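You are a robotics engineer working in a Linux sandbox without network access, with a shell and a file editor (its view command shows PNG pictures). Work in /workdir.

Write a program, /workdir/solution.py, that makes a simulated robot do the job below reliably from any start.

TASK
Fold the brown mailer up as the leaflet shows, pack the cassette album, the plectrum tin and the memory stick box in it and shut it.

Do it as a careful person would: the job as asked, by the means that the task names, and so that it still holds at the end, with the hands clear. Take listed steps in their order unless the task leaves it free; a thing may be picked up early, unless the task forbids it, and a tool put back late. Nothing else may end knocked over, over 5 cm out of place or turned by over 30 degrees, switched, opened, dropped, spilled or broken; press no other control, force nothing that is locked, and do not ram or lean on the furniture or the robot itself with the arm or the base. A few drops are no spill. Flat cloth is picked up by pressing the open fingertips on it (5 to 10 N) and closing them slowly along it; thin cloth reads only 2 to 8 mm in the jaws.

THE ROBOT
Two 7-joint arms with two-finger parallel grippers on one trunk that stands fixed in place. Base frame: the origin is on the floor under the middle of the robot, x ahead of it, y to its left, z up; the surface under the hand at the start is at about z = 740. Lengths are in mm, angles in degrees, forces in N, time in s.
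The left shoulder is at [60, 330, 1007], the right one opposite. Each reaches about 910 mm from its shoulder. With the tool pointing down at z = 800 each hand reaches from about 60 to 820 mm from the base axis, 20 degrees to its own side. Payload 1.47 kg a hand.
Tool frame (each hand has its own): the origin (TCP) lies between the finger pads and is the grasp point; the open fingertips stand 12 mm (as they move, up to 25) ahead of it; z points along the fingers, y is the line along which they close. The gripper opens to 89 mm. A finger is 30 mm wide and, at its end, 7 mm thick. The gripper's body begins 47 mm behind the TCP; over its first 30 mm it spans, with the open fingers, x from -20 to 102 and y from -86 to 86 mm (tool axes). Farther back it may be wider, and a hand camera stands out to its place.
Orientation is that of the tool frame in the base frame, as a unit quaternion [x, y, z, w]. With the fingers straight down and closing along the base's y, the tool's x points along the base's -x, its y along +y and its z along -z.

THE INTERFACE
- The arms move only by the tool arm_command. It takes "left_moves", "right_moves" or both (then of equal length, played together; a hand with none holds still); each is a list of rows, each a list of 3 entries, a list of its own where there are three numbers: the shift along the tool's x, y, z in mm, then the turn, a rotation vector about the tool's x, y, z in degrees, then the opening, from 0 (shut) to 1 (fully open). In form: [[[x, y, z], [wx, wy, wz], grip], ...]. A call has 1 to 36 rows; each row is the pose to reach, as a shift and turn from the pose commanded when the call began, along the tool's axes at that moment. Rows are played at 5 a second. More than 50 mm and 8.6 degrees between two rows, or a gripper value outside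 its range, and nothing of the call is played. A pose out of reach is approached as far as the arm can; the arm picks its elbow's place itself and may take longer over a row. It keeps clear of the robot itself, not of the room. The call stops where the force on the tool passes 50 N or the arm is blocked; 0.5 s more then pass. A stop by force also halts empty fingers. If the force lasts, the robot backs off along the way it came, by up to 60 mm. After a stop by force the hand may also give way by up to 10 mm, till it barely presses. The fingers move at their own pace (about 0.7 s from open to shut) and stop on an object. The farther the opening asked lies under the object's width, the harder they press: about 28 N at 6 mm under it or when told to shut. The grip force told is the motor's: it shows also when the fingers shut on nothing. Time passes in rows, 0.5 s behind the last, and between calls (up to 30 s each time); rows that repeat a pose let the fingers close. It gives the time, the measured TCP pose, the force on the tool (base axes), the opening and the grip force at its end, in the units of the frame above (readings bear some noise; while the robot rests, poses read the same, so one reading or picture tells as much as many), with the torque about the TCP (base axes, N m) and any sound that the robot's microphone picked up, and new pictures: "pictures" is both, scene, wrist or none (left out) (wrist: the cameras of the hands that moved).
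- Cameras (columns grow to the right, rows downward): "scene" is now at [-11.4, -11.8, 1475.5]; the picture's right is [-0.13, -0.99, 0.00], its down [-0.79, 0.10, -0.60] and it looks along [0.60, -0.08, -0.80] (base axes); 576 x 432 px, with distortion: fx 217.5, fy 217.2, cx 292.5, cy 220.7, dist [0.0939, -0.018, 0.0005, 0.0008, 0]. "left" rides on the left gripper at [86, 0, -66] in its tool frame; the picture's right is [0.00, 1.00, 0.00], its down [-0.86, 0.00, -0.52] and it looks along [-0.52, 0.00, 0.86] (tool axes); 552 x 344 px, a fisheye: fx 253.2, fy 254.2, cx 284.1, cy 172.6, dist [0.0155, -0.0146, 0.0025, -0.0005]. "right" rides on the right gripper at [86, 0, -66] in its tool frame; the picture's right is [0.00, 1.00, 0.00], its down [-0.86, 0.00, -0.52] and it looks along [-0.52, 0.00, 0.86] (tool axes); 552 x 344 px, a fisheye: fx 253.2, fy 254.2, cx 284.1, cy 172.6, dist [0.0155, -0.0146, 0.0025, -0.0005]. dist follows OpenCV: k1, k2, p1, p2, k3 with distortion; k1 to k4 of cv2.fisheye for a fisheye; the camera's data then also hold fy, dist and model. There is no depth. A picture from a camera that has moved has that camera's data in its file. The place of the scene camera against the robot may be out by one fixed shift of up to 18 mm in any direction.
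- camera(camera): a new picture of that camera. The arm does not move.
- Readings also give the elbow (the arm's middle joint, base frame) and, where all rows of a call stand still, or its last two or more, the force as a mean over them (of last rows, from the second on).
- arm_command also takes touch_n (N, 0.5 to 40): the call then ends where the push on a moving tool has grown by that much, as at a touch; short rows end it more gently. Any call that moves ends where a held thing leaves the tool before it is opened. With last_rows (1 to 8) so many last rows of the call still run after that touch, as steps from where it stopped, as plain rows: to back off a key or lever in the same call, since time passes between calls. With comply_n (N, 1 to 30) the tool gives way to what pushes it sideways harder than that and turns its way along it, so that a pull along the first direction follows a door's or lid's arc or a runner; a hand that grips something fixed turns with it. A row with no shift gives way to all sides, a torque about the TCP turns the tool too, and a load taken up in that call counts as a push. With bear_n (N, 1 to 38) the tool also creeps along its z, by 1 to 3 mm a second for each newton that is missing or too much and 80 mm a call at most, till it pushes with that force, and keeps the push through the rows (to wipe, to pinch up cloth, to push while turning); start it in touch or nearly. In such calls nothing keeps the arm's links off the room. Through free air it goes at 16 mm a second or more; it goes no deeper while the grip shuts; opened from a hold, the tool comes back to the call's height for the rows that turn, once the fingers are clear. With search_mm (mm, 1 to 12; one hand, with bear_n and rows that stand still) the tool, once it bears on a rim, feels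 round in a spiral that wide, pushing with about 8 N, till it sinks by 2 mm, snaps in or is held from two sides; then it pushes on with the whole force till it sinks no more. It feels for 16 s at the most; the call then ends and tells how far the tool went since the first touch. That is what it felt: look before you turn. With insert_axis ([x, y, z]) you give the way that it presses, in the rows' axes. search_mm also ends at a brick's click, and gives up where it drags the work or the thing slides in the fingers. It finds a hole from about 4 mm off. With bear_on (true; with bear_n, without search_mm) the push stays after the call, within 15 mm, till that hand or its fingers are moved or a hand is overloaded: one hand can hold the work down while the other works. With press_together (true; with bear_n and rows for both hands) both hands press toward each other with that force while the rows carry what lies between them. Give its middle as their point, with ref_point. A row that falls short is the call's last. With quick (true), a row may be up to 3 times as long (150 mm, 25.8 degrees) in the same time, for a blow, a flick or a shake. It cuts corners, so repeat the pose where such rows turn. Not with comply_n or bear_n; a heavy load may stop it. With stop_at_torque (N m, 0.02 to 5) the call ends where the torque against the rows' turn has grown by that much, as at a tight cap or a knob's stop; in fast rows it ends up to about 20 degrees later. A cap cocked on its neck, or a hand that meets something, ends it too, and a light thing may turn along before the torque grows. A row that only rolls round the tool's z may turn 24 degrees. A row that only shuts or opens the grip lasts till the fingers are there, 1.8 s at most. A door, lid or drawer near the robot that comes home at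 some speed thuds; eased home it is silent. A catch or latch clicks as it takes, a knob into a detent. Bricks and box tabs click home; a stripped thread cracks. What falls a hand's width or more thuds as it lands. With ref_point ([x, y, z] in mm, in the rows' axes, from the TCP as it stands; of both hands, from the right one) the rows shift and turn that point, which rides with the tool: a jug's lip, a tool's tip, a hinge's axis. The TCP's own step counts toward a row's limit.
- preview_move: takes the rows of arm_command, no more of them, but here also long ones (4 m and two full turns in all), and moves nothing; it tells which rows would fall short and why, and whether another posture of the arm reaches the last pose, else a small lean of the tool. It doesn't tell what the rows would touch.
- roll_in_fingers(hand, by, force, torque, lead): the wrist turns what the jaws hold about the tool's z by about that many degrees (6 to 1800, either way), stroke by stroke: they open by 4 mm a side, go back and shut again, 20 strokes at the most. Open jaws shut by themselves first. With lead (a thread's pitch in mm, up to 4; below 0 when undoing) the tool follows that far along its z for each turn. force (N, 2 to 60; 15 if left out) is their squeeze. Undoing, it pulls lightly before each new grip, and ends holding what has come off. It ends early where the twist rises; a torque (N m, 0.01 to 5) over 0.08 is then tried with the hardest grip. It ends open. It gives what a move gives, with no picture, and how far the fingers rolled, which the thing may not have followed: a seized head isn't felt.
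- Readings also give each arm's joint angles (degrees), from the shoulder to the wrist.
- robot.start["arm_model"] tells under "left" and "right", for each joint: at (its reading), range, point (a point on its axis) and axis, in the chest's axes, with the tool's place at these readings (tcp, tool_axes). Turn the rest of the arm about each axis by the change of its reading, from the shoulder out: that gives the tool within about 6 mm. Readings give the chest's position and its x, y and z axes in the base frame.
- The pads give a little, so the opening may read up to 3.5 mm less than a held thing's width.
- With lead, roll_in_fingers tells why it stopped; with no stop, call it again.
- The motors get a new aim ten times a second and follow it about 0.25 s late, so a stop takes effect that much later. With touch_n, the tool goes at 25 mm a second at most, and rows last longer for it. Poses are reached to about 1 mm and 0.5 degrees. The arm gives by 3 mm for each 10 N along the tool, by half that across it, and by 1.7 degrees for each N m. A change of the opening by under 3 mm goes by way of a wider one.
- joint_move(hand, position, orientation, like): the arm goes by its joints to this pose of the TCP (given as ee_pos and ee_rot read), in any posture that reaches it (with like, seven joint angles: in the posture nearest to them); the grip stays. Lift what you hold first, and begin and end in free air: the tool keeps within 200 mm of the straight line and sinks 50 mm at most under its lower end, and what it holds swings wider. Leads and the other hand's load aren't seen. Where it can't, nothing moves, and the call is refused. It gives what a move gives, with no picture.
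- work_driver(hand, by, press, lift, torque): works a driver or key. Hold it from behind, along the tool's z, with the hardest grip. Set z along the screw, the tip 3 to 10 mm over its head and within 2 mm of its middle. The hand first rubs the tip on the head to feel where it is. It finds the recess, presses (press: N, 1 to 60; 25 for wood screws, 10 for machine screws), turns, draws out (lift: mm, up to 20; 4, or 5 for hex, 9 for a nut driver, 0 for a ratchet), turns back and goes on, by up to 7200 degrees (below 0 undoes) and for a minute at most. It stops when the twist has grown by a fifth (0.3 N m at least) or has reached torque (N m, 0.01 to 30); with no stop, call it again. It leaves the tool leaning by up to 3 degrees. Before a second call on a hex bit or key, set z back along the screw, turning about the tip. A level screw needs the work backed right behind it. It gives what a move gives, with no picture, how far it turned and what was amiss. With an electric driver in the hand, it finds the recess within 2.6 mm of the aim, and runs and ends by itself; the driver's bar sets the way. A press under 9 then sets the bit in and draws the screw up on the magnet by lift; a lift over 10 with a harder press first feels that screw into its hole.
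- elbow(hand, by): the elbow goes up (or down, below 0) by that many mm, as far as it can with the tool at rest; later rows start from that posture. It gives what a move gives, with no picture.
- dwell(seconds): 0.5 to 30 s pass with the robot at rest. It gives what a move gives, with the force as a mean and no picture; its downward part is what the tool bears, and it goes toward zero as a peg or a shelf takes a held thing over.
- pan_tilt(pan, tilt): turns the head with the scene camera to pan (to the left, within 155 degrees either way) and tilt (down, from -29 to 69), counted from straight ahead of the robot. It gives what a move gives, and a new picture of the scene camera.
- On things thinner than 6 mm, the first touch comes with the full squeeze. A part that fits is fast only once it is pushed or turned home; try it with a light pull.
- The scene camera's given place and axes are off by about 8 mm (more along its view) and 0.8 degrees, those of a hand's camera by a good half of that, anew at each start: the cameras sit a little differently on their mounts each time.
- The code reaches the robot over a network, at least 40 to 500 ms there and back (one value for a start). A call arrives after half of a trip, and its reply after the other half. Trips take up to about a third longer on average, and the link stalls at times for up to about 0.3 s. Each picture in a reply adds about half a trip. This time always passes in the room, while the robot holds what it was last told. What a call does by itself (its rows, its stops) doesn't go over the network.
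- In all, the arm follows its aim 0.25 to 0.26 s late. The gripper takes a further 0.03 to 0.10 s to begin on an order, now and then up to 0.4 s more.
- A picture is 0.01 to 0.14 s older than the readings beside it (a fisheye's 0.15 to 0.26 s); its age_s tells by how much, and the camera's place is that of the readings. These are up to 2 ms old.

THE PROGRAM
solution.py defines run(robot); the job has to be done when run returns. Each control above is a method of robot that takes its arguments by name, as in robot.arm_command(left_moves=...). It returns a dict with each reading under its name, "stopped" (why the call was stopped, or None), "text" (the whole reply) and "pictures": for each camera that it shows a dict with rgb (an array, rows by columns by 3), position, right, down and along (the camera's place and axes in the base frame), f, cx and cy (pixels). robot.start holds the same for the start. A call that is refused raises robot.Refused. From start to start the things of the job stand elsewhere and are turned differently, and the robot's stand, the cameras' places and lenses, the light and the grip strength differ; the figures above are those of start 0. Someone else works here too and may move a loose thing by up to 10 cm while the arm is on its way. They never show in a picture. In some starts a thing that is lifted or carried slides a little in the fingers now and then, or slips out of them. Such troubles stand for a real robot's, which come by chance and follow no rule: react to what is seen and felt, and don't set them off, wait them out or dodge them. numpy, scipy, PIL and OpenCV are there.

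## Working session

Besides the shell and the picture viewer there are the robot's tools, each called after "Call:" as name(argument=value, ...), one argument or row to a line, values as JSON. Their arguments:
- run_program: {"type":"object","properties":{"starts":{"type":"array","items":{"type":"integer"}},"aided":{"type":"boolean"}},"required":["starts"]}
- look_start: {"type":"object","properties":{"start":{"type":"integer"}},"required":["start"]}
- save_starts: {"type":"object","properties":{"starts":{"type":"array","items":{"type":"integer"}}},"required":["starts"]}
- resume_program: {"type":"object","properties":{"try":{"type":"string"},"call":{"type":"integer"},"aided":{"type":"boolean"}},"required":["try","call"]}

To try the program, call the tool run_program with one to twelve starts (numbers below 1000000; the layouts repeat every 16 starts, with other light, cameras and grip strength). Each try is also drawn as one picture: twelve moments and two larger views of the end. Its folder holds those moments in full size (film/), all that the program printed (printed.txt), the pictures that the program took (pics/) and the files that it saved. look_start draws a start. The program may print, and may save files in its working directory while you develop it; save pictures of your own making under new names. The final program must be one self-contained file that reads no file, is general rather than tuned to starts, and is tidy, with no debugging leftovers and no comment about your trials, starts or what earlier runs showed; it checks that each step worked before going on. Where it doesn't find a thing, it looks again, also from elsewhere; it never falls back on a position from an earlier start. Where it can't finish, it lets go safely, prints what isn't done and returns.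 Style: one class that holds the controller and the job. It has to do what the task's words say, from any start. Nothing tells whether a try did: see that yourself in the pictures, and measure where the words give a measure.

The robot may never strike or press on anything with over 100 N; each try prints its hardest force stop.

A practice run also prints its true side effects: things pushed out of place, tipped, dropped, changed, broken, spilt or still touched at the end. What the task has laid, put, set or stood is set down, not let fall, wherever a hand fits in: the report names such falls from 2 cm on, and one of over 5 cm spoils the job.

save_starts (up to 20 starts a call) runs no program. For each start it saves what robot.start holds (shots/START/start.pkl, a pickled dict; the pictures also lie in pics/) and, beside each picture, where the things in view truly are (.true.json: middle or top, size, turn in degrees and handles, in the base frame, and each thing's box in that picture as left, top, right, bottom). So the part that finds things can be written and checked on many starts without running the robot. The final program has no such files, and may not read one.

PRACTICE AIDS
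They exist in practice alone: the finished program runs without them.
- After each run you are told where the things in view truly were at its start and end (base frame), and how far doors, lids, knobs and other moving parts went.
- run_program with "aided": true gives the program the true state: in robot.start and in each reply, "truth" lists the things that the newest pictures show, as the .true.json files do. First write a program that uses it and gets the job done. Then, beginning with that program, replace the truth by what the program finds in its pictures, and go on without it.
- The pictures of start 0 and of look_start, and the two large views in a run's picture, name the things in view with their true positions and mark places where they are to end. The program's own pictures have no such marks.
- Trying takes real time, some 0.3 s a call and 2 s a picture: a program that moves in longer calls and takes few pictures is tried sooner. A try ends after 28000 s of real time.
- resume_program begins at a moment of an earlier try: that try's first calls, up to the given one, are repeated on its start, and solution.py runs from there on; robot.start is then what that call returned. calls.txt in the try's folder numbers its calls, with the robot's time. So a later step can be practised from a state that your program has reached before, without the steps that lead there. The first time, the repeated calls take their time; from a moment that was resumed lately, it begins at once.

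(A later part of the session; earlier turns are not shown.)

```bash
cd /workdir && cat src/head.py src/optics.py src/arm.py
```

```text
"""Folds the brown mailer, packs the three things in it and shuts it.

Most places are given in the mailer's own frame: the origin lies on the table
under the middle of the base panel, u runs to the right, v toward the lid and
w up. Lengths are in mm, angles in degrees, forces in N.
"""
from collections import Counter, defaultdict, namedtuple
from functools import partial
from itertools import product

import cv2
import numpy as np
from scipy.ndimage import binary_dilation
from scipy.optimize import least_squares
from scipy.spatial import cKDTree
from scipy.spatial.transform import Rotation

U, V, W = np.eye(3)
HAND = {1: 'right', -1: 'left'}          # the hand that works on each side
SIDE = {'right': 1, 'left': -1}
OPEN = 89.0                              # widest opening of the jaws
ALOFT = 105.0                            # height at which things are carried
CARD = 3.0                               # thickness of the card
MID = CARD / 2                           # the creases lie in its middle
WALL = 75.0                              # height of the walls
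HALF_DEPTH = 56.5                        # creases of the front and back wall
CELL = 4.0                               # size of a cell in maps of the table
MAP = np.moveaxis(np.mgrid[100:1000:CELL, -700:700:CELL], 0, -1)
MOUNT_ERROR = {'scene': [15] * 3 + [1] * 3, 'left': [5] * 3 + [0.5] * 3, 'right': [5] * 3 + [0.5] * 3}
SET_TIME = 5.0                           # a crease held this long keeps more of its fold
Mishap = RuntimeError
SURE = 0.28                              # the least quality of a thing's outline that is believed
DARK = 3.9                               # log brightness under which the grippers lie

# A way in which a thing rests: its size, its printed top face, its place in the
# box (u, v, turn, w), and the leans of the hand that may take it.
Stance = namedtuple('Stance', 'colour size face berth leans')
# A way to take a thing: the hand, its pose in the thing's frame, and the thing's pose in the box.
Grasp = namedtuple('Grasp', 'hand pose berth kind')
THINGS = {
    'plectrum tin': [Stance('white', (62, 42, 16), (53, 35), (0, -11, 90, 3), (8, 18, 28))],
    'memory stick box': [Stance('blue', (85, 40, 16), (84, 39), (0, -4, 0, 19), (4, 18, 32))],
    'cassette album': [Stance('orange', (109, 17, 69), (109, 17), (0, 35, 0, 3), (4, 16, 28)),
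                       Stance('orange', (109, 69, 17), (109, 69), (0, 0, 0, 35), (4, 18, 32))]}


def sin(degrees):
    return np.sin(np.radians(degrees))


def cos(degrees):
    return np.cos(np.radians(degrees))


def unit(vector):
    vector = np.asarray(vector, float)
    return vector / np.linalg.norm(vector)


def rot(axis, degrees):
    return Rotation.from_rotvec(unit(axis) * np.radians(degrees)).as_matrix()


def pose(position, rotation):
    matrix = np.eye(4)
    matrix[:3, :3], matrix[:3, 3] = rotation, position
    return matrix


def apply(matrix, points):
    return np.asarray(points, float) @ matrix[:3, :3].T + matrix[:3, 3]


def tool(camera, toward=U, lean=0.0):
    """Tool axes: fingers down, wrist leaning one way, hand camera on one side."""
    z = -sin(lean) * unit(toward) - cos(lean) * W
    x = unit(camera - z * (z @ camera))
    return np.column_stack([x, np.cross(z, x), z])


def ahead(opening):
    """How far the fingertips stand ahead of the TCP."""
    return np.sqrt(55 ** 2 - (opening / 2 - 9) ** 2) - 29.9


def crease(point, axis, degrees):
    turn, point = rot(axis, degrees), np.array([*point, MID])
    return pose(point - turn @ point, turn)


def panels(folds):
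    """Each panel's placement and flat outline for a dict of fold angles."""
    def angle(name):
        return folds.get(name, 0.0)

    def mirrored(points, s, f=1):
        return [(s * u, f * v) for u, v in points]

    def strip(half, near, far):
        return [(-half, near), (half, near), (half, far), (-half, far)]

    ear = [(85, 60), (133, 60), (137, 64), (137, 114), (112, 128), (85, 130)]
    wing = [(77, 133), (97, 138), (118, 150), (133, 165), (144.5, 181), (144.5, 211), (77, 234)]
    flap = [(73.5, 241.5), (73.5, 290), (67, 305), (52, 311.5)]
    found = {'base': (np.eye(4), strip(88, -HALF_DEPTH, HALF_DEPTH))}
    for f, wall in ((-1, 'front'), (1, 'back')):
        place = crease((0, f * HALF_DEPTH), f * U, angle(wall))
        found[wall] = place, strip(85, f * HALF_DEPTH, f * (HALF_DEPTH + WALL))
        for s, side in HAND.items():
            name = f'{side} {wall} ear'
            found[name] = place @ crease((s * 85, 0), -s * V, angle(name)), mirrored(ear, s, f)
    lid = found['back'][0] @ crease((0, 131.5), U, angle('lid'))
    found['lid'] = lid, strip(77, 131.5, 241.5)
    found['flap'] = lid @ crease((0, 241.5), U, angle('flap')), flap + mirrored(flap[::-1], -1)
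    for s, side in HAND.items():
        roll = angle(f'{side} roll') / 2
        outer = crease((s * 88.2, 0), -s * V, angle(f'{side} outer'))
        top = outer @ crease((s * 163.3, 0), -s * V, roll)
        found[f'{side} wing'] = (lid @ crease((s * 77, 0), -s * V, angle(f'{side} wing')),
                                 mirrored(wing, s))
        found[f'{side} outer'] = outer, mirrored([(88, -58), (163.3, -58), (163.3, 58), (88, 58)], s)
        found[f'{side} top'] = top, mirrored([(163.3, -54), (170.1, -54), (170.1, 54), (163.3, 54)], s)
        found[f'{side} inner'] = (top @ crease((s * 170.1, 0), -s * V, roll),
                                  mirrored([(170.1, -54), (244, -51), (244, 51), (170.1, 54)], s))
    return found


def against(folds, name, u, v, axes, gap=0.0):
    """Where the shut fingertips stand to touch a panel's outer face at (u, v)."""
    place = panels(folds)[name][0]
    normal = -place[:3, 2]
    x, y, z = np.abs(axes.T @ normal)
    return apply(place, [u, v, 0]) + normal * (15 * x + max(4 * y, 7 * y - 2 * z) + gap)


def project(view, points):
    """Pixels at which a camera sees points of the base frame."""
    x, y, z = np.moveaxis((points - view['place'][:3, 3]) @ view['place'][:3, :3], -1, 0)
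    k = view['dist']
    if view['model'] == 'fisheye':
        radius = np.hypot(x, y) + 1e-9
        angle = np.arctan2(radius, z)
        scale = angle * np.polyval([*k[3::-1], 1], angle ** 2) / radius
        x, y = x * scale, y * scale
    else:
        x, y = x / np.maximum(z, 1), y / np.maximum(z, 1)
        square = np.minimum(x * x + y * y, 4)
        scale = np.polyval([k[4], k[1], k[0], 1], square)
        x, y = (x * scale + 2 * k[2] * x * y + k[3] * (square + 2 * x * x),
                y * scale + 2 * k[3] * x * y + k[2] * (square + 2 * y * y))
    return np.stack([view['f'] * x + view['cx'], view['fy'] * y + view['cy']], -1)


def sample(image, pixels):
    """The image's values at a grid of pixels; nan outside the picture."""
    pixels = pixels.astype(np.float32)
    return cv2.remap(image, pixels[..., 0], pixels[..., 1], cv2.INTER_LINEAR, borderValue=(np.nan,) * 3)


def brownness(rgb):
    """About 0 for greys and 1 for the card, in light or shade."""
    return 4 * (rgb[..., 0] - rgb[..., 2]) / (rgb.sum(-1) + 30)


def rim(outline, spacing, inset=0.0):
    """Points along a convex outline, and the outward direction at each."""
    corners, points, normals = np.array(outline, float), [], []
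    for start, end in zip(corners, np.roll(corners, -1, 0)):
        length = np.linalg.norm(end - start)
        normal = np.array([end[1] - start[1], start[0] - end[0]]) / length
        normal *= np.sign(normal @ (start - corners.mean(0)))
        count = max(1, round((length - 2 * inset) / spacing))
        parts = (inset + (np.arange(count) + 0.5) * (length - 2 * inset) / count) / length
        points.append(start + parts[:, None] * (end - start))
        normals.append(np.tile(normal, (count, 1)))
    return np.vstack(points), np.vstack(normals)


def first_hit(placed, eye, points):
    """The index of the first panel on the ray through each point; -1 for none."""
    nearest, found = np.full(len(points), np.inf), np.full(len(points), -1)
    for index, (place, outline) in enumerate(placed):
        origin, rays = (eye - place[:3, 3]) @ place[:3, :3], (points - eye) @ place[:3, :3]
        reach = (MID - origin[2]) / (rays[:, 2] + 1e-9)
        corners = np.array(outline, float)
        sides = np.roll(corners, -1, 0) - corners
        offsets = (origin[:2] + reach[:, None] * rays[:, :2])[:, None] - corners
        turns = sides[:, 0] * offsets[..., 1] - sides[:, 1] * offsets[..., 0]
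        hit = ((turns >= 0).all(1) | (turns <= 0).all(1)) & (reach > 0) & (reach < nearest)
        nearest[hit], found[hit] = reach[hit], index
    return found


def level(x, y, yaw, z):
    return pose([x, y, z], rot(W, yaw))


def raised(matrix, height):
    return pose(matrix[:3, 3] + height * W, matrix[:3, :3])


def heading(matrix):
    return np.degrees(np.arctan2(matrix[1, 0], matrix[0, 0]))


class MailerJob:
    """The controller of both arms, the seeing and the steps of the job."""

    def __init__(self, robot):
        self.robot = robot
        self.last = robot.start
        self.model = robot.start['arm_model']
        self.chest = pose(robot.start['chest position'], np.array(robot.start['chest axes']).T)
        self.aim = {hand: self.measured(hand) for hand in SIDE}
        self.grip = {hand: OPEN for hand in SIDE}
        self.frame = level(380, 0, -90, 740)     # the mailer's frame in the base frame
        self.mounts = {camera: np.zeros(6) for camera in MOUNT_ERROR}
        self.folds = defaultdict(float)                  # fold angles as last seen
        self.clear = 210.0               # fingertip height for travel
        self.holding = set()             # the hands that press on the mailer
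        self.carried = None              # the hand that holds a thing, and the thing's width
        self.tried = Counter()           # how often each kind of grasp has been tried
        self.seated = set()              # the sides whose tabs have clicked home
        self.clicks = 0                  # clicks heard so far

    # ------------------------------------------------------------ kinematics

    def shoulder(self, hand):
        return apply(self.chest, self.model[hand]['point'][0])

    def homeward(self, hand, point):
        """The level way from a point of the mailer's frame to a hand's shoulder, in the mailer's axes."""
        return (apply(np.linalg.inv(self.frame), self.shoulder(hand)) - point) * [1, 1, 0]

    def forward(self, hand, joints):
        """The TCP's pose and the joints' places and axes."""
        model, chain, points, axes = self.model[hand], self.chest, [], []
        directions = np.array([unit(axis) for axis in model['axis']])
        turns = Rotation.from_rotvec(directions * np.radians(joints - model['at'])[:, None])
        for point, axis, turn in zip(np.array(model['point']), directions, turns.as_matrix()):
            points.append(apply(chain, point))
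            axes.append(chain[:3, :3] @ axis)
            chain = chain @ pose(point - turn @ point, turn)
        return chain @ pose(model['tcp'], np.array(model['tool_axes']).T), np.array(points), np.array(axes)

    def inverse(self, hand, goal, joints):
        """Joint angles for a pose, elbow up, and by how much they miss it."""
        low, high = np.array(self.model[hand]['range']).T
        joints = np.array(joints, float)
        for count in range(60):
            tcp, points, axes = self.forward(hand, joints)
            error = np.r_[(goal[:3, 3] - tcp[:3, 3]) / 300,
                          Rotation.from_matrix(goal[:3, :3] @ tcp[:3, :3].T).as_rotvec()]
            jacobian = np.vstack([np.cross(axes, tcp[:3, 3] - points).T / 300, axes.T])
            solver = jacobian.T @ np.linalg.inv(jacobian @ jacobian.T + 1e-3 * np.eye(6))
            upright = np.zeros(7)
            upright[2] = -0.15 * np.radians(joints[2]) * (count < 35)
            step = np.degrees(solver @ (error - jacobian @ upright) + upright)
            step *= min(1, 20 / (np.abs(step).max() + 1e-9))
            joints = np.clip(joints + step, low + 4, high - 4)
            if np.abs(step).max() < 0.02:
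                break
        return joints, 300 * np.linalg.norm(error)

    def posture(self, hand, goal):
        """The plainest posture that reaches a pose, and by how much it misses."""
        wrist = goal[:3, 3] - 240 * goal[:3, 2] - self.shoulder(hand)
        heading = -SIDE[hand] * np.degrees(np.arctan2(wrist[1], wrist[0]))
        tried = [self.inverse(hand, goal, [-heading, 0, 0, 90, 0, bend, roll])
                 for bend in (80, 20) for roll in (0, 110, -110)]

        def cost(solution):
            q, miss = solution
            return 50 * miss + abs(q[2]) + 0.5 * abs(q[4]) + 0.2 * abs(q[6]) + max(0, 20 - q[5])
        return min(tried, key=cost)

    # ---------------------------------------------------------------- motion

    def measured(self, hand):
        return pose(self.last[f'{hand}_ee_pos'], Rotation.from_quat(self.last[f'{hand}_ee_rot']).as_matrix())

    def force(self, hand):
        """Force on the tool, in the mailer's axes."""
        return self.frame[:3, :3].T @ self.last.get(f'{hand}_mean force', self.last[f'{hand}_force'])

    def fingertip(self, hand):
        """Where the fingertips are, in the mailer's frame."""
        reach = ahead(max(0.0, self.last[f'{hand}_opening']))
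        return apply(np.linalg.inv(self.frame) @ self.measured(hand), reach * W)

    def at(self, point, axes, opening=0.0):
        """The TCP pose that puts the fingertips at a point of the mailer's frame."""
        return self.frame @ pose(np.asarray(point, float) - ahead(opening) * axes[:, 2], axes)

    def shifted(self, hand, shift):
        goal = self.aim[hand].copy()
        goal[:3, 3] += self.frame[:3, :3] @ shift
        return goal

    def call(self, control, **arguments):
        """Uses a control of the robot; tells whether it was stopped."""
        try:
            self.last = control(**arguments)
        except self.robot.Refused as refusal:
            raise Mishap(f'a move was refused: {refusal}') from None
        self.clicks += sum(line.count('click') for line in self.last['text'].splitlines() if line.startswith('heard'))
        if self.last['stopped']:
            self.aim = {hand: self.measured(hand) for hand in SIDE}
        return bool(self.last['stopped'])

    def move_both(self, paths, step=30, turn=7, rest=0, openings=None, may_stop=False, **options):
        """Takes each hand along straight lines through its list of poses.

        An opening is one value for a hand's whole path or one for each pose.
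        """
        rows = {hand: [] for hand in paths}
        start = {hand: self.aim[hand] for hand in paths}
        grips = {hand: np.broadcast_to((openings or {}).get(hand, self.grip[hand]), len(paths[hand]))
                 for hand in paths}
        for index, goals in enumerate(zip(*paths.values())):
            changes = {hand: (goal[:3, 3] - start[hand][:3, 3],
                              Rotation.from_matrix(start[hand][:3, :3].T @ goal[:3, :3]).as_rotvec())
                       for hand, goal in zip(paths, goals)}
            count = max(max(np.linalg.norm(shift) / step, np.degrees(np.linalg.norm(twist)) / turn, 1)
                        for shift, twist in changes.values())
            for hand, (shift, twist) in changes.items():
                for part in np.linspace(0, 1, int(np.ceil(count)) + 1)[1:]:
                    turned = start[hand][:3, :3] @ Rotation.from_rotvec(part * twist).as_matrix()
                    rows[hand].append((pose(start[hand][:3, 3] + part * shift, turned), grips[hand][index]))
                start[hand] = rows[hand][-1][0]
        for listed in rows.values():
            listed += listed[-1:] * rest
        for first in range(0, max(map(len, rows.values())), 36):
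            moves = {}
            for hand, listed in rows.items():
                steps = [(np.linalg.inv(self.aim[hand]) @ goal, grip) for goal, grip in listed[first:first + 36]]
                moves[f'{hand}_moves'] = [
                    [each[:3, 3].tolist(), Rotation.from_matrix(each[:3, :3]).as_rotvec(degrees=True).tolist(),
                     float(grip / OPEN)] for each, grip in steps]
                self.aim[hand], self.grip[hand] = listed[first:first + 36][-1]
            if self.call(self.robot.arm_command, **moves, **options):
                if may_stop or 'touch_n' in options or 'held thing left' in self.last['stopped']:
                    return True
                raise Mishap(f"an arm was stopped: {self.last['stopped']}")
        return False

    def move(self, hand, poses, opening=None, **options):
        """Moves one hand; tells whether a touch or a slip ended the move."""
        return self.move_both({hand: poses}, openings=None if opening is None else {hand: opening}, **options)

    def set_jaws(self, hand, opening):
        if opening != self.grip[hand]:
            self.move(hand, [self.aim[hand]], opening, rest=2)

    def wait(self, seconds):
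        self.call(self.robot.dwell, seconds=seconds)

    def lift(self, hand):
        rise = self.clear - self.fingertip(hand)[2]
        if rise > 10:
            self.move(hand, [self.shifted(hand, min(rise, 20) * W), self.shifted(hand, rise * W)], step=40)

    def fly(self, hand, goal):
        """Goes through free air to a pose, in the plainest posture."""
        joints, miss = self.posture(hand, goal)
        if miss > 3:
            raise Mishap(f'a place is out of the reach of the {hand} arm')
        if self.call(self.robot.joint_move, hand=hand, position=goal[:3, 3].tolist(), like=joints.tolist(),
                     orientation=Rotation.from_matrix(goal[:3, :3]).as_quat().tolist()):
            raise Mishap(f"an arm was stopped: {self.last['stopped']}")
        self.aim[hand] = goal

    def within_reach(self, hand, goal, span=660):
        """A pose in free air, drawn toward the shoulder as far as the arm's length asks."""
        wrist = goal[:3, 3] - 240 * goal[:3, 2] - self.shoulder(hand)
        excess = np.hypot(*wrist[:2]) - np.sqrt(span ** 2 - wrist[2] ** 2)
        return pose(goal[:3, 3] - max(0, excess) * unit(wrist * [1, 1, 0]), goal[:3, :3])

    def approach(self, hand, point, axes, opening=0.0):
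        """Up, across and down to a fingertip point."""
        self.lift(hand)
        self.fly(hand, self.within_reach(hand, self.at([*point[:2], max(self.clear, point[2] + 50)], axes, opening), 685))
        if point[2] < self.clear - 70:
            self.move(hand, [self.at(point + 60 * W, axes, opening)], opening, rest=1)
        else:
            self.set_jaws(hand, opening)
        self.move(hand, [self.at(point, axes, opening)], step=12)
        if np.linalg.norm(self.fingertip(hand) - point) > 8:
            self.aim[hand] = self.measured(hand)
            raise Mishap(f'the {hand} hand could not get to its place')

    def park(self, hand, out=250):
        """Takes a hand up to its own side, from where its camera sees the mailer."""
        s = SIDE[hand]
        goal = self.within_reach(hand, self.at([s * out, 10, 260], tool(s * U, s * U, 20)))
        if np.abs(self.aim[hand] - goal)[:3].dot([100, 100, 100, 1]).max() > 25:
            self.lift(hand)
            self.fly(hand, goal)

    def load(self, hand, wanted):
        """Shifts the aim of a hand in touch, step by step, until it bears the wanted force."""
        inward = self.homeward(hand, self.fingertip(hand))
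        softness = min(0.7, 0.6 * (np.linalg.norm(inward) / 500) ** 2)
        inward = unit(inward)
        across = np.cross(W, inward)
        give = softness * (0.5 * np.outer(inward, inward) + 0.7 * np.outer(across, across) + 0.55 * np.outer(W, W)
                           - 0.24 * (np.outer(inward, W) + np.outer(W, inward)))
        for _ in range(6):
            missing = wanted - self.force(hand)
            if np.linalg.norm(missing) < 2.5:
                break
            self.move(hand, [self.shifted(hand, -give @ missing)], step=2.5, rest=3, may_stop=True)

    def hold_down(self, hand, point, axes, brace=(0, 0, 0), opening=0.0):
        """Presses the fingertips on a point of the card and leaves them there."""
        point = np.asarray(point, float) + (15 * abs(axes[2, 0]) + 5 * abs(axes[2, 1])) * W
        if hand in self.holding and np.linalg.norm(self.fingertip(hand) - point) < 12:
            if self.force(hand)[2] < 20:
                self.load(hand, 28 * W + brace)
            return
        if self.holding:
            self.let_go()
            self.look()
        self.park(HAND[-SIDE[hand]])
        self.approach(hand, point + 6 * W, axes, opening)
        if not self.move(hand, [self.shifted(hand, -14 * W)], step=1.5, touch_n=3):
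            raise Mishap('the holding hand met nothing')
        self.holding.add(hand)
        self.load(hand, 28 * W + brace)
        self.look()
        if np.linalg.norm(self.fingertip(hand) - point) > 12:
            raise Mishap('the mailer was not where it had been seen')

    def let_go(self):
        """Eases the push of the holding hand off and lifts it."""
        while self.holding:
            hand = self.holding.pop()
            self.move(hand, [self.measured(hand)], step=4)
            self.lift(hand)

    def withdraw(self):
        """Takes both hands off the work after a mishap; a held thing is set down where it is."""
        if self.carried:
            hand = self.carried[0]
            self.move(hand, [self.shifted(hand, -self.fingertip(hand)[2] * W)], step=4, touch_n=3)
            self.carried = None
        for hand in sorted(SIDE, key=self.holding.__contains__):
            self.move(hand, [self.measured(hand)], step=4)
            if self.last[f'{hand}_opening'] > 1.5:
                self.set_jaws(hand, np.clip(self.last[f'{hand}_opening'] + 30, 40, OPEN))
            self.lift(hand)
        self.holding.clear()

    def achieve(self, what, step, ranges, done, tries=3, needed=True):
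        """Does a step and looks at the creases that it moves, until it has worked."""
        for _ in range(tries):
            if done():
                return
            try:
                step()
            except Mishap as mishap:
                print(f'{what}: {mishap}')
                self.withdraw()
            self.look(ranges)
        if needed and not done():
            raise Mishap(f'{what} did not work')
```

```bash
cd /workdir && cat src/see.py src/place.py src/things.py
```

```text
    # ---------------------------------------------------------------- seeing

    def view(self, camera):
        """A new picture, with the camera's place corrected as far as it is known."""
        return self.prepared(camera, self.robot.camera(camera=camera)['pictures'][camera])

    def prepared(self, camera, picture):
        rgb = picture['rgb'].astype(np.float32)
        told = pose(picture['position'], np.column_stack([picture[axis] for axis in ('right', 'down', 'along')]))
        return self.corrected({**picture, 'camera': camera, 'rgb': rgb, 'told': told,
                               'brown': brownness(rgb), 'light': np.log(rgb[..., 0] + 15)}, self.mounts[camera])

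    @staticmethod
    def corrected(view, mount):
        turn = Rotation.from_rotvec(mount[3:], degrees=True).as_matrix()
        return {**view, 'place': view['told'] @ pose(mount[:3], turn)}

    def from_above(self, view, image):
        """One of a picture's images as a map of the table's plane."""
        return sample(view[image], project(view, np.dstack([MAP, np.full(MAP.shape[:2], self.frame[2, 3])])))

    def search(self, view, turns):
        """Finds the mailer's place roughly, trying it turned by these angles; tells how well it fits."""
        brown = np.nan_to_num(np.clip(self.from_above(view, 'brown') * 2 - 0.5, 0, 1))
        eye, best = view['place'][:3, 3], (-1, None)
        reach = int(480 / CELL)
        brown = cv2.copyMakeBorder(brown, *[reach] * 4, cv2.BORDER_CONSTANT)
        for turn in turns:
            frame = self.frame @ pose(0 * W, rot(W, turn))
            shape = np.zeros((2 * reach + 1,) * 2, np.uint8)
            for place, outline in panels(self.folds).values():
                corners = apply(frame @ place, np.c_[outline, [MID] * len(outline)])
                shadow = eye + (corners - eye) * ((frame[2, 3] - eye[2]) / (corners[:, 2:] - eye[2]))
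                cv2.fillPoly(shape, [np.int32(np.round((shadow - frame[:3, 3])[:, 1::-1] / CELL + reach))], 1)
            around = cv2.dilate(shape, np.ones((9, 9))) - shape
            scores = cv2.matchTemplate(brown, np.float32(shape / shape.sum() - around / around.sum()), cv2.TM_CCORR)
            if scores.max() > best[0]:
                frame[:2, 3] = MAP[np.unravel_index(scores.argmax(), scores.shape)]
                best = scores.max(), frame
        self.frame = best[1]
        return best[0]

    def edges(self, view, folds, names=None):
        """Points of the card's edges that a camera should see, against the room or against other card."""
        found = panels(folds)
        placed = [(self.frame @ place, outline) for place, outline in found.values()]
        eye, parts = view['place'][:3, 3], []
        for index, (name, (place, outline)) in enumerate(zip(found, placed)):
            if names is None or name in names:
                flat, out = rim(outline, 6, 2)
                points = apply(place, np.c_[flat, [MID] * len(flat)])
                out = out @ place[:3, :2].T
                across = np.cross(np.cross(out, place[:3, 2]), points - eye)
                across *= np.sign((across * out).sum(1, keepdims=True)) / np.linalg.norm(across, axis=1, keepdims=True)
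                face = MID + MID * np.sign(across @ place[:3, 2])
                parts.append((np.full(len(flat), index), np.c_[flat, face], apply(place, np.c_[flat, face]), across))
        owner, flat, points, across = map(np.concatenate, zip(*parts))
        pixel = np.linalg.norm(points - eye, axis=1, keepdims=True) / view['f'] * across
        inside, outside, beyond = (first_hit(placed, eye, points + step * pixel) for step in (-2.5, 1, 3))
        normals = np.array([place[:3, 2] for place, _ in placed])
        free = (outside < 0) & (beyond < 0)
        upon = (outside >= 0) & (outside == beyond) & (np.abs((normals[owner] * normals[outside]).sum(1)) < 0.85)
        keep = (inside == owner) & (free | upon)
        pixels = project(view, points[keep])
        normal = project(view, (points + pixel)[keep]) - pixels
        return {'owner': owner[keep], 'flat': flat[keep], 'free': free[keep], 'pixels': pixels,
                'normal': normal / np.linalg.norm(normal, axis=1, keepdims=True)}

    @staticmethod
    def contrast(view, edges, reach):
        """How like each edge the picture looks, at steps of half a pixel across it."""
        steps = np.arange(-reach - 1.5, reach + 1.6, 0.5)
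        line = edges['pixels'][:, None] + steps[:, None] * edges['normal'][:, None]
        along = edges['normal'][:, None, ::-1] * [1, -1]
        brown, light = (sum(sample(view[image], line + side * along) for side in (-1, 0, 1)) / 3
                        for image in ('brown', 'light'))
        against_room = (brown[:, 1:-5] - brown[:, 5:-1]) * (brown[:, :-6] > 0.45)
        against_card = np.abs(light[:, 1:-5] - light[:, 5:-1]) * (np.minimum(brown[:, :-6], brown[:, 6:]) > 0.5)
        against_room, against_card = np.nan_to_num([against_room, against_card])
        return np.where((edges['free'] & (against_room.max(1) > 0.2))[:, None], against_room, against_card)

    def matches(self, view, reach):
        """The edges that are found within some pixels of their places, moved to where they are found."""
        edges = self.edges(view, self.folds)
        if not len(edges['owner']):
            return {**edges, 'weight': np.zeros(0), 'miss': np.zeros(0)}
        contrast = self.contrast(view, edges, reach)
        steps = np.arange(-reach, reach + 0.1, 0.5)
        peak = (contrast * np.exp(-(steps / reach) ** 2)).argmax(1)
        near = np.abs(steps - steps[peak, None]) <= 1
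        strength = contrast[np.arange(len(peak)), peak]
        share = np.maximum(contrast - 0.6 * strength[:, None], 0) * near + 1e-9
        miss = share @ steps / share.sum(1)
        weight = np.clip(strength / 0.15 - 0.7, 0, 1) * np.where(edges['free'], 1, 0.5) * (np.abs(steps[peak]) < reach)
        return {**edges, 'pixels': edges['pixels'] + miss[:, None] * edges['normal'], 'weight': weight, 'miss': miss}

    def fit(self, views, names=(), cameras=(), reaches=(5, 3, 2)):
        """Refines the mailer's place, the named folds and the named cameras' mounts on the pictures' edges."""
        expected = np.r_[self.frame[:2, 3], heading(self.frame), [self.folds.get(name, 0) for name in names],
                         np.zeros(6 * len(cameras))]
        spread = np.r_[50, 50, 20, [8] * len(names), np.ravel([MOUNT_ERROR[camera] for camera in cameras])]
        values = np.r_[expected[:3 + len(names)], np.ravel([self.mounts[camera] for camera in cameras])]

        def adopt(values):
            self.frame = level(*values[:3], self.frame[2, 3])
            self.folds.update(zip(names, values[3:]))
            self.mounts.update(zip(cameras, values[3 + len(names):].reshape(-1, 6)))
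            return [self.corrected(view, self.mounts[view['camera']]) for view in views]

        def misses(values):
            seen, result = adopt(values), []
            places = self.frame @ np.array([place for place, _ in panels(self.folds).values()])
            for view, edges in zip(seen, found):
                own = places[edges['owner']]
                points = np.einsum('nij,nj->ni', own[:, :3, :3], edges['flat']) + own[:, :3, 3]
                result.append(((project(view, points) - edges['pixels']) * edges['normal']).sum(1) * edges['weight'])
            return np.r_[np.concatenate(result), (values - expected) / spread]

        for reach in reaches:
            found = [self.matches(view, reach) for view in adopt(values)]
            values = least_squares(misses, values, loss='cauchy', f_scale=reach / 4, x_scale='jac', max_nfev=8).x
        return [self.matches(view, 2) for view in adopt(values)]

    def agreement(self, views, folds):
        """How many of the edges that these folds would show are in the pictures, less those that are not."""
        worths = []
        for view in views:
            edges = self.edges(view, folds)
            if len(edges['owner']):
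                found = (self.contrast(view, edges, 2) * np.exp(-(np.arange(-2, 2.1, 0.5) / 2.5) ** 2)).max(1)
                worth = np.where(edges['free'], np.clip(found / 0.3, 0, 1) - 0.5, np.clip(found / 0.15, 0, 1) - 0.3)
                a, b = cKDTree(edges['pixels']).query_pairs(2.5, output_type='ndarray').T
                twins = ((edges['owner'][a] != edges['owner'][b])
                         & (np.abs((edges['normal'][a] * edges['normal'][b]).sum(1)) > 0.9))
                worth[np.union1d(a[twins], b[twins])] /= 2
                worths.append(worth[sample(view['light'], edges['pixels'][None])[0] > DARK])
        return np.concatenate(worths + [np.zeros(1)])

    def look(self, ranges=()):
        """Sees where the mailer is, and at which angle within its range each named crease stands."""
        ranges = dict(ranges)
        free = [hand for hand in SIDE if hand not in self.holding and hand not in (self.carried or ())]
        for hand in free:
            self.park(hand)
        views = [self.view(camera) for camera in ['scene', *free]]
        best = self.interpret(views, ranges)
        if best[0] < 0.15:
            self.search(views[0], range(-32, 33, 4))
            best = max(best, self.interpret(views, ranges), key=lambda found: found[0])
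        quality, self.frame, self.folds = best
        self.note('look', quality, ranges)
        if quality < 0:
            raise Mishap('the mailer does not look as it should')

    def interpret(self, views, ranges):
        """Fits the mailer's place and folds to pictures; gives how well, the place and the folds."""
        self.fit(views, reaches=(9, 5, 3))
        for name, (low, high) in ranges.items():
            self.folds[name] = max(np.arange(low, high + 1, 3.5),
                                   key=lambda angle: self.agreement(views, {**self.folds, name: angle}).sum())
        self.fit(views, list(ranges))
        return self.agreement(views, self.folds).mean(), self.frame.copy(), self.folds.copy()

    # ------------------------------------------------------------- the table

    def footprint(self, view, margin):
        """The cells of the table's map that the mailer covers or hides."""
        eye, cells = view['place'][:3, 3], np.zeros(MAP.shape[:2], np.uint8)
        for place, outline in panels(self.folds).values():
            corners = apply(self.frame @ place, np.c_[outline, [MID] * len(outline)])
            shadow = eye + (corners - eye) * ((self.frame[2, 3] - eye[2]) / (corners[:, 2:] - eye[2]))
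            cv2.fillPoly(cells, [np.int32(np.round((shadow[:, :2] - MAP[0, 0])[:, ::-1] / CELL))], 1)
        return cv2.distanceTransform(1 - cells, cv2.DIST_L2, 5) * CELL <= margin

    def bare_table(self, view):
        """Maps of the bare table top and of the mailer on it."""
        shade = np.log(cv2.blur(np.nan_to_num(self.from_above(view, 'rgb')), (2, 2)) + 8)
        mailer = self.footprint(view, 14)
        ring = self.footprint(view, 50) & ~mailer
        shade -= np.median(shade[ring], axis=0)
        light = shade.mean(-1)
        even = cv2.morphologyEx(light, cv2.MORPH_GRADIENT, np.ones((3, 3))) < 0.16
        like = np.uint8(even & (np.ptp(shade, axis=-1) < 0.3) & ~mailer)
        labels = cv2.connectedComponents(cv2.morphologyEx(like, cv2.MORPH_OPEN, np.ones((2, 2))), connectivity=4)[1]
        parts = [label for label, count in enumerate(np.bincount(labels[ring]))
                 if label and count > 100 and abs(np.median(light[labels == label])) < 0.35]
        return np.isin(labels, parts), mailer

    def surroundings(self, view):
        """Maps of the distance to the nearest other thing and to the table's edge."""
        bare, mailer = self.bare_table(view)
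        top = cv2.fillConvexPoly(np.zeros(bare.shape, np.uint8), cv2.convexHull(cv2.findNonZero(np.uint8(bare))), 1)
        before = cv2.dilate(np.uint8((np.cumsum(top, axis=0) == 0) & top.any(0)), np.ones((5, 1))) > 0
        things = cv2.morphologyEx(np.uint8(~(bare | mailer | before)), cv2.MORPH_OPEN, np.ones((5, 5)))
        labels = cv2.connectedComponents(things)[1]
        things = cv2.erode(things * (np.bincount(labels.ravel())[labels] > 70), np.ones((3, 3)))
        return [cv2.distanceTransform(each, cv2.DIST_L2, 5) * CELL for each in (1 - things, top)]

    def plan_slide(self, view):
        """A free way for the blank to a place within easy reach that leaves room for the hands."""
        room, support = self.surroundings(view)
        start = np.array([26, 22, 25])
        grid = np.moveaxis(np.indices(2 * start + 1), 0, -1) - start
        places = grid * [10, 10, 3] + [*self.frame[:2, 3], heading(self.frame)]
        middles, turns = places[..., :2] @ [1, 1j] - MAP[0, 0] @ [1, 1j], np.exp(1j * np.radians(places[..., 2]))

        def least(distances, points):
            found = np.full(turns.shape, np.inf)
            for point in np.array(points) @ [1, 1j]:
                cells = np.round((middles + turns * point) / CELL)
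                found = np.minimum(found, distances[np.clip(cells.real.astype(int), 0, len(MAP) - 1),
                                                    np.clip(cells.imag.astype(int), 0, MAP.shape[1] - 1)])
            return found

        around = least(room, np.vstack([rim(outline, 25)[0] for _, outline in panels({}).values()]))
        fingers = least(room, [(s * u, v) for s in HAND for u, v in ((275, -15), (275, 5), (175, 194), (20, -160))])
        held = least(support, panels({})['base'][1])
        free = (around >= min(around[tuple(start)] - 1, 10)) & (held >= min(held[tuple(start)] - 5, 20))
        steps = np.where(grid.any(-1), np.inf, 0)
        for count in range(1, 45):
            steps[binary_dilation(steps < count, np.ones((3, 3, 3))) & free & (steps > count)] = count
        cost = (((places - [430, 0, -88]) / [35, 80, 14]) ** 2).sum(-1) + steps / 50
        cost += np.maximum(0, 25 - np.minimum(around, fingers)) ** 2 / 20 + np.maximum(0, 40 - held) ** 2 / 150
        way = [grid.reshape(-1, 3)[cost.argmin()]]
        while way[-1].any():
            near = (np.abs(grid - way[-1]).max(-1) == 1) & (steps < steps[tuple(way[-1] + start)])
            way.append(min(grid[near], key=np.linalg.norm))
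        self.note('place', places[tuple(start)], places[tuple(way[0] + start)], cost.min(), len(way))
        return [places[tuple(each + start)] for each in way[::-1]], cost[tuple(start)] - cost.min()

    def slide_blank(self, way):
        """Presses a hand on each side of the blank, so learns the table's height, and slides it."""
        for s, hand in HAND.items():
            self.approach(hand, np.array([125.0 * s, 0, 30]), tool(V))
            if not self.move(hand, [self.shifted(hand, -60 * W)], step=2, touch_n=3):
                raise Mishap('the fingers did not meet the blank')
        for hand in SIDE:
            self.load(hand, 10 * W)
        self.frame[2, 3] += np.mean([self.fingertip(hand)[2] for hand in SIDE]) - CARD
        self.note('height', self.frame[2, 3], self.fingertip('left'), self.fingertip('right'))
        frames = [level(*each, self.frame[2, 3]) for each in way]
        self.move_both({hand: [frame @ np.linalg.inv(self.frame) @ self.aim[hand] for frame in frames]
                        for hand in SIDE}, step=2, rest=3)
        self.note('slid', self.force('left'), self.force('right'))
        self.frame = frames[-1]
        tips = [apply(self.frame, self.fingertip(hand)) for hand in SIDE]
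        self.move_both({hand: [self.measured(hand), self.shifted(hand, 40 * W)] for hand in SIDE}, step=8)
        return tips

    def calibrate(self):
        """Looks at the flat blank from several sides, and so learns how the cameras sit on their mounts."""
        views = []
        for s, hand in HAND.items():
            self.park(HAND[-s])
            for point, camera in (([50 * s, 70, 210], V), ([20 * s, 90, 250], -s * U)):
                self.lift(hand)
                self.fly(hand, self.within_reach(hand, self.at(point, tool(camera))))
                views.append(self.view(hand))
            self.park(hand)
        views += [self.view(camera) for camera in MOUNT_ERROR]
        self.fit(views, cameras=tuple(MOUNT_ERROR), reaches=(14, 10, 6, 4, 3, 2))

    def survey(self, turns):
        """Takes both hands out of the way and finds the blank in a picture of the whole table."""
        for hand in SIDE:
            self.park(hand, 400)
        view = self.view('scene')
        if self.search(view, turns) < 0.4:
            raise Mishap('the mailer is not to be seen')
        self.fit([view])
        return view

    def place_blank(self):
        """Finds the blank, slides it to where both hands reach all of it, and calibrates the cameras on it."""
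        view, felt = self.survey(range(-180, 180, 4)), False
        for _ in range(4):
            way, gain = self.plan_slide(view)
            if felt and gain < 1:
                break
            tips = self.slide_blank(way)
            view = self.survey(range(-40, 41, 4))
            placed = [(self.frame @ place, outline) for place, outline in panels({}).values()]
            if not felt and (first_hit(placed, self.frame[:3, 3] + 1e4 * W, np.array(tips)) >= 0).all():
                felt = True
                self.calibrate()
                view = self.survey([0])
        if not felt:
            raise Mishap("the table's height could not be felt")
        self.look()

    # ---------------------------------------------------- finding the things

    @staticmethod
    def coloured(view, colour, points, ground):
        """Which of a grid of points show a colour, judged against those of them that show the ground."""
        rgb = sample(view['rgb'], project(view, points)) + 8
        red, green, blue = np.moveaxis(np.log(rgb / np.nanmedian(np.r_[rgb[ground], [[100] * 3]], axis=0)), -1, 0)
        return {'orange': (rgb[..., 0] > 2.4 * rgb[..., 2]) & (red - blue > 0.3) & (red > -0.4)
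                & (rgb[..., 0] * rgb[..., 2] < 1.6 * rgb[..., 1] ** 2),
                'blue': (blue - red > 0.25) & (rgb[..., 2] > 1.1 * rgb[..., 0]),
                'white': (blue > 0.2) & (red - blue < 0.45) & (rgb[..., 2] < 1.08 * rgb[..., 0])}[colour]

    def outline(self, view, stance, guess, reach, swing):
        """Fits a thing's edges near a guessed place; gives how well, and the place."""
        out = np.array([[1, 0, 0], [0, 1, 0], [-1, 0, 0], [0, -1, 0]])
        half, height = np.array([*stance.face, 0]) / 2, stance.size[2]
        sides = (out[:, None] + np.linspace(-0.85, 0.85, 9)[:, None] * np.roll(out, 1, 0)[:, None]) * half
        pixel = np.linalg.norm(view['place'][:3, 3] - guess[:3, 3]) / view['f']
        best, step = np.array([*guess[:2, 3], heading(guess)]), np.array([4.0, 4.0, 6.0])
        counts = np.ceil([reach, reach, swing] / step).astype(int)

        def across(w, near, far):
            """The change of colour across each of the four sides, for each place tried."""
            ends = []
            for offset in (near, far):
                points = (sides + offset * gap * out[:, None] + w * W).reshape(-1, 3)
                ends.append(sample(shade, project(view, middles[:, None] + points @ turns.transpose(0, 2, 1))))
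            change = np.nan_to_num(np.abs(ends[0] - ends[1]).max(-1))
            return np.tanh(change / 0.5).reshape(len(tried), 4, -1).mean(-1)

        for _ in range(4):
            gap = max(1.2 * pixel, 0.7 * step[0])
            shade = np.log(cv2.GaussianBlur(view['rgb'], (0, 0), 0.4 * gap / pixel) + 15)
            tried = best + step * (np.indices(2 * counts + 1).reshape(3, -1).T - counts)
            turns = Rotation.from_euler('z', tried[:, 2:], degrees=True).as_matrix()
            middles = np.c_[tried[:, :2], [guess[2, 3]] * len(tried)]
            facing = np.einsum('pij,pi,sj->ps', turns, view['place'][:3, 3] - middles, out) > np.abs(out) @ half
            edge = across(height, -1, 1) + facing * (0.5 * across(0, -1, 1) - 0.2)
            edge -= 0.5 * np.where(facing, across(0, 1.5, 3), across(height, 1.5, 3))
            scores = np.sqrt(np.maximum(edge, 0)).mean(-1) ** 2
            best, step, counts = tried[scores.argmax()], step / 2.5, np.array([3, 3, 3])
        place = level(*best, guess[2, 3])
        grid = np.moveaxis(np.mgrid[-80:80:2, -60:60:2, height:height + 1][..., 0], 0, -1)
        beyond = (np.abs(grid) - half)[..., :2].max(-1)
        covered = self.coloured(view, stance.colour, apply(place, grid), (beyond > 12) & (beyond < 26))[beyond < 0].mean()
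        self.note('outline', view['camera'], stance, scores.max(), covered, place)
        return scores.max() * min(1, covered / 0.3), place

    def spot(self, view, name):
        """The likeliest stances and places of a thing on the table, by patches of its colour."""
        stances, bare = THINGS[name], self.bare_table(view)[0]
        plane = np.dstack([MAP, np.full(MAP.shape[:2], self.frame[2, 3] + 16)])
        coloured = np.uint8(self.coloured(view, stances[0].colour, plane, bare))
        _, labels, stats, _ = cv2.connectedComponentsWithStats(
            cv2.morphologyEx(coloured, cv2.MORPH_CLOSE, np.ones((3, 3))))
        found = []
        for label in 1 + np.flatnonzero(stats[1:, cv2.CC_STAT_AREA] > 20):
            middle, sides, turn = cv2.minAreaRect(np.float32(MAP[labels == label]))
            away = cv2.distanceTransform(np.uint8(labels != label), cv2.DIST_L2, 5) * CELL
            alone = bare[(away > 20) & (away < 36)].mean()
            if alone > 0.3 and 0.6 < max(sides) / stances[0].face[0] < 1.7:
                guess = level(*middle, turn + 90 * (sides[1] > sides[0]), self.frame[2, 3])
                fits = [(*self.outline(view, stance, guess, 32, 42), stance) for stance in stances]
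                quality, place, stance = max(fits, key=lambda fit: fit[0])
                found.append((quality * alone, stance, place))
        return [each[1:] for each in sorted(found, key=lambda each: -each[0])[:2]]
```

```bash
cd /workdir && cat src/job.py
```

```text
    # --------------------------------------------------------------- folding

    def pry(self, hand, hinge, out, length, axes, angle=42):
        """Raises a flat panel by pushing the fingertips against its free edge."""
        def edge(radius, slope):
            return self.at(hinge + out * (radius * cos(slope) + 15) + (radius * sin(slope) + 0.3) * W, axes)

        self.approach(hand, hinge + out * (length + 22) + 7 * W, axes)
        radius = length - 4
        self.move(hand, [edge(length + 6, -0.5), edge(length, -0.5), edge(radius, 0)], step=2, rest=4)
        for _ in range(3):
            missing = 10.5 - self.force(hand) @ out
            if missing < 1.2:
                break
            radius -= min(4.0, 0.7 * missing)
            self.move(hand, [edge(radius, 0)], step=2, rest=4)
        self.note('pry', radius - length, self.force(hand), self.fingertip(hand))
        self.move(hand, [edge(radius, slope) for slope in np.linspace(0, angle, 31)[1:]], rest=5)
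        self.note('top', self.force(hand), self.fingertip(hand))
        self.move(hand, [self.shifted(hand, out * (length * (1 - cos(angle)) + 14))], step=8)

    def fold_over(self, hand, hinge, out, length, axes, start, peak, press=0):
        """Pushes a raised panel over to the peak angle, holds it there and lets it come back."""
        below = min(0.2 * length, max(3.0, length * sin(start)))

        def beside(angle):
            height = max(1.0, length * sin(angle) + MID - below * (1 - angle / 600))
            return self.at(hinge + out * (length * cos(angle) + MID * sin(angle) + 14.5) + height * W, axes)

        def upon(angle, gap=0.0):
            along, normal = out * cos(angle) + W * sin(angle), out * sin(angle) - W * cos(angle)
            return self.at(hinge + MID * W + 0.8 * length * along + (MID + gap) * normal + 15 * out, axes)

        first = hinge + out * (length + 22) + 4 * W
        if np.linalg.norm(self.fingertip(hand) - first) > length:
            self.approach(hand, first, axes)
        else:
            self.move(hand, [self.at(first, axes)], step=12)
        self.move(hand, [beside(angle) for angle in np.linspace(8, 85, 12)]
                  + [upon(angle) for angle in np.linspace(95, peak, 9)], step=8, rest=4)
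        if press:
            self.note('before', self.force(hand), self.fingertip(hand), look=True)
            self.load(hand, press * W)
        self.wait(SET_TIME)
        self.note('peak', self.force(hand), self.fingertip(hand), look=True)
        self.move(hand, [upon(angle, 2) for angle in np.linspace(peak, 78, 8)], step=12)
        self.lift(hand)

    def fold_wing(self, s):
        hinge, held = np.array([77.0 * s, 194, 0]), np.array([-22 * s, 158, CARD])
        lean = np.clip((np.linalg.norm(self.homeward(HAND[s], hinge - 22 * s * U)) - 665) / 3, 0, 25)
        axes = tool(s * U, -V, lean)
        self.hold_down(HAND[-s], held, tool(V, self.homeward(HAND[-s], held), 28), -3 * s * U)
        hinge[2] += 7 * sin(lean)
        if self.folds[f'{HAND[s]} wing'] < 12:
            self.pry(HAND[s], hinge, s * U, 67.5, axes)
        self.fold_over(HAND[s], hinge, s * U, 67.5, axes, 17, 164)

    def pry_front(self):
        self.hold_down('left', [0, 5, CARD], tool(V, V / 3 - U, 28), 4 * V)
        self.pry('right', np.array([20, -HALF_DEPTH, 0]), -V, WALL, tool(V))

    def swing_back(self, s, peak, end):
        """Pinches a wing, which keeps the lid level, and swings the back wall forward by it."""
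        def pinch(back, lid):
            place = panels({'back': back, 'lid': lid})['lid'][0]
            return self.at(apply(place, [77 * s, 158, CARD + 1]), place[:3, :3] @ tool(V), 3)

        def swing(first, last):
            return [pinch(angle, -min(angle, 137)) for angle in np.linspace(first, last, 2 + int(abs(last - first) / 6))]

        hand, back, lid = HAND[s], self.folds['back'], self.folds['lid']
        place = panels(self.folds)['lid'][0]
        self.approach(hand, apply(place, [75 * s, 158, 55]), place[:3, :3] @ tool(V), 40)
        self.move(hand, [pinch(back, lid)], step=6, rest=2)
        self.set_jaws(hand, 0)
        if self.last[f'{hand}_opening'] < 1.5:
            raise Mishap('the fingers missed the wing')
        self.move(hand, [pinch(back, angle) for angle in np.linspace(lid, -back, 5)] + swing(back, peak), rest=2)
        self.wait(SET_TIME)
        self.note('peak', self.force(hand), self.fingertip(hand))
        self.move(hand, swing(peak, end), rest=4)
        self.load(hand, W)
        self.set_jaws(hand, 40)

    def raise_back(self):
        s = min(HAND, key=lambda s: np.linalg.norm(self.homeward(HAND[s], [77 * s, 158, 0])))
        held = np.array([-40 * s, -37, CARD])
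        self.hold_down(HAND[-s], held, tool(-s * U, self.homeward(HAND[-s], held), 28))
        self.swing_back(s, 163, 92)
        self.folds.update(back=78, lid=-86)

    def hold_side(self, s):
        """Holds the mailer by a flat side wall, with the fingers apart so that it cannot turn."""
        self.hold_down(HAND[s], [140 * s, 0, CARD], tool(s * U, s * U, 25), opening=76)

    def hold_base(self, s):
        self.hold_down(HAND[s], [25 * s, -5, CARD], tool(V, s * U - 0.4 * V, 13), 2 * s * U)

    def raise_front(self):
        self.hold_side(-1)
        self.fold_over('right', np.array([-30, -HALF_DEPTH, 0]), -V, WALL, tool(V), 17, 152, 14)
        self.folds['front'] = 86

    def tuck_ear(self, s, f):
        """Sweeps the ear of a standing wall round into the box.

        The push begins low down: a higher one would tip the wall and wedge the ear.
        """
        hand, wall = HAND[s], 'back' if f > 0 else 'front'
        name, (top, lean) = f'{hand} {wall} ear', (18, 35) if f > 0 else (31, 14)
        axes = tool(V, s * U, lean)

        def touching(angle, gap=0.0):
            height = np.interp(angle, [45, 85], [6.5 + 7 * sin(lean), top])
            if angle < 0:
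                return np.array([s * (125 + 0.3 * angle), f * (HALF_DEPTH + 16.5 - 52 * sin(angle)), height + 1])
            return against({wall: self.folds[wall], name: angle}, name, s * np.interp(angle, [45, 85], [125, 121]),
                           f * (HALF_DEPTH + height), axes, gap)

        self.hold_side(-s)
        start, peak = min(self.folds[name] - 20, 20), 146 if self.folds[name] < 30 else 155
        self.approach(hand, touching(max(start, -70)) + 4 * f * V, axes)
        self.move(hand, [self.at(touching(angle), axes) for angle in np.arange(peak, start, -10)[::-1]],
                  step=10, rest=2)
        self.wait(SET_TIME)
        self.note('peak', self.force(hand), self.force(HAND[-s]), self.last[f'{HAND[-s]}_opening'])
        self.move(hand, [self.at(touching(angle, 1), axes) for angle in np.linspace(peak, 85, 7)[1:]], step=12)

    def straighten_front(self):
        """Nudges the front wall upright again; its crease then keeps it there."""
        axes = tool(V, -U, 10)
        self.hold_side(1)
        self.approach('left', np.array([-65, -HALF_DEPTH - 48, 50]), axes)
        self.move('left', [self.at([-65, -HALF_DEPTH - 12, 50], axes)], step=6, rest=3)
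        self.move('left', [self.shifted('left', -15 * V)], step=6)

    def straighten_back(self):
        self.hold_side(1)
        self.swing_back(-1, 102, 94)

    def hold_for_side(self, s, lifting):
        """Holds the mailer from the far side: by the finished wall, else by the base or the flat wall."""
        if self.rolled(-s):
            self.hold_down(HAND[-s], [-85 * s, -10, WALL + CARD], tool(-s * U, -s * U, 25))
        elif lifting:
            self.hold_base(-s)
        else:
            self.hold_side(-s)

    def rolled(self, s):
        return s in self.seated and self.folds[f'{HAND[s]} outer'] > 82

    def pry_side(self, s):
        self.hold_for_side(s, lifting=True)
        self.pry(HAND[s], np.array([166.7 * s, 0, 0]), s * U, 77.3, tool(s * U), 55)

    def roll_side(self, s):
        """Stands a side wall up, rolls its inner wall over the ears and pinches it home."""
        hand = HAND[s]

        def touching(outer, roll, along, opening, lean):
            place = panels({f'{hand} outer': outer, f'{hand} roll': roll})[f'{hand} inner'][0]
            slope = outer + roll
            axes = rot(U, np.interp(slope, [90, 170], [0, 20])) @ tool(V, s * U, lean)
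            if slope < 90:
                point = apply(place, [244 * s, -10, 0]) - (74 - along) * W
                point[2] = max(point[2], 4)
            else:
                point = apply(place, [(170 + along) * s, -10, 0])
            point[2] += 15 * axes[2, 0] * np.interp(slope, [180, 250], [1, 0])
            back = np.interp(slope, [130, 180, 200], [5, 3, 0])
            outward = axes[:, 1] * np.sign(s * axes[0, 1])
            return self.at(point + (back + opening / 2) * outward, axes, opening)

        def play(keys, count, **options):
            keys = np.array(keys, float)
            rows = np.column_stack([np.interp(np.linspace(0, len(keys) - 1, count), range(len(keys)), column)
                                    for column in keys.T])
            rows[:, 3] = 4 * np.round(rows[:, 3] / 4)
            return self.move(hand, [touching(*row) for row in rows], rows[:, 3], step=12, **options)

        self.hold_for_side(s, lifting=False)
        self.approach(hand, np.array([260 * s, -10, 5]), tool(V, s * U, 20))
        play([(0, 10, 44, 0, 20), (0, 26, 44, 0, 20), (12, 39, 44, 0, 20), (30, 46, 46, 0, 20), (45, 48, 50, 0, 20)], 16)
        play([(45, 48, 50, 0, 20), (70, 52, 52, 16, 12), (91, 58, 52, 36, 5), (91, 74, 51, 52, 0), (91, 89, 50, 64, 0)], 24)
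        for first in (0, 60, 75):
            keys = [(90, 90 + down, 50, 12 - down / 30 + 50 * cos(down), 0) for down in range(first, 91, 15)]
            if not play(keys, 3 * len(keys), rest=3):
                break
        self.note('d', self.force(hand), self.force(HAND[-s]), self.last[f'{hand}_opening'], self.last[f'{hand}_grasp_force'], look=True)
        if self.seat_tabs(hand):
            self.seated.add(s)
        self.folds.update({f'{hand} outer': 90, f'{hand} roll': 180})

    def seat_tabs(self, hand):
        """With a rolled wall between the jaws, presses its top with the palm until both tabs click."""
        heard = self.clicks

        def seated():
            return self.clicks >= heard + 2 or self.fingertip(hand)[2] < 16.3

        self.move(hand, [self.shifted(hand, -6 * W)], step=2, rest=4)
        for _ in range(3):
            for push in (28, 37, 43):
                if not seated():
                    self.load(hand, push * W)
                    self.note('load', self.force(hand), self.fingertip(hand))
            if not seated():
                self.set_jaws(hand, 0)
                self.set_jaws(hand, 16)
                self.move(hand, [self.shifted(hand, W / 2)], rest=8)
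                self.note('again', self.force(hand), self.fingertip(hand), self.clicks, look=True)
            done = seated()
            self.move(hand, [pose(self.measured(hand)[:3, 3] + W, self.aim[hand][:3, :3])], step=5)
            if done:
                break
            self.move(hand, [self.aim[hand]], 8, rest=5)
        self.set_jaws(hand, 44)
        return done

    def fold_box(self):
        """Folds the flat blank into an open box."""
        def stands(name, least):
            return lambda: self.folds[name] >= least

        ears = {wall: {f'{hand} {wall} ear': (-45, 10) for hand in SIDE} for wall in ('front', 'back')}
        for s, hand in HAND.items():
            name = f'{hand} wing'
            self.achieve(f'folding the {name}', partial(self.fold_wing, s), {name: (0, 130)}, stands(name, 78))
        self.achieve('lifting the front wall', self.pry_front, {'front': (0, 50)}, stands('front', 9))
        self.achieve('raising the back wall', self.raise_back,
                     {'back': (0, 110), 'lid': (-120, 30), 'flap': (-25, 25), **ears['back']},
                     lambda: self.folds['back'] > 62 and self.folds['lid'] < -62)
        self.achieve('raising the front wall', self.raise_front, {'front': (0, 115), **ears['front']},
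                     stands('front', 70))
        for s, hand in HAND.items():
            for f, wall in ((-1, 'front'), (1, 'back')):
                name = f'{hand} {wall} ear'
                self.achieve(f'turning the {name} in', partial(self.tuck_ear, s, f),
                             {wall: (55, 105), name: (-45, 125)}, stands(name, 62))
        if self.folds['front'] < 84:
            self.straighten_front()
            self.look({'front': (55, 110)})
        if self.folds['back'] < 81:
            self.straighten_back()
            self.look({'back': (55, 110), 'lid': (-115, -55)})
        for s in (-1, 1):
            outer, roll = f'{HAND[s]} outer', f'{HAND[s]} roll'
            self.achieve(f'lifting the {HAND[s]} wall', partial(self.pry_side, s), {roll: (0, 70)}, stands(roll, 14))
            self.achieve(f'rolling the {HAND[s]} wall', partial(self.roll_side, s),
                         {outer: (0, 100), 'back': (70, 100), 'front': (70, 100)},
                         partial(self.rolled, s), 1)
```

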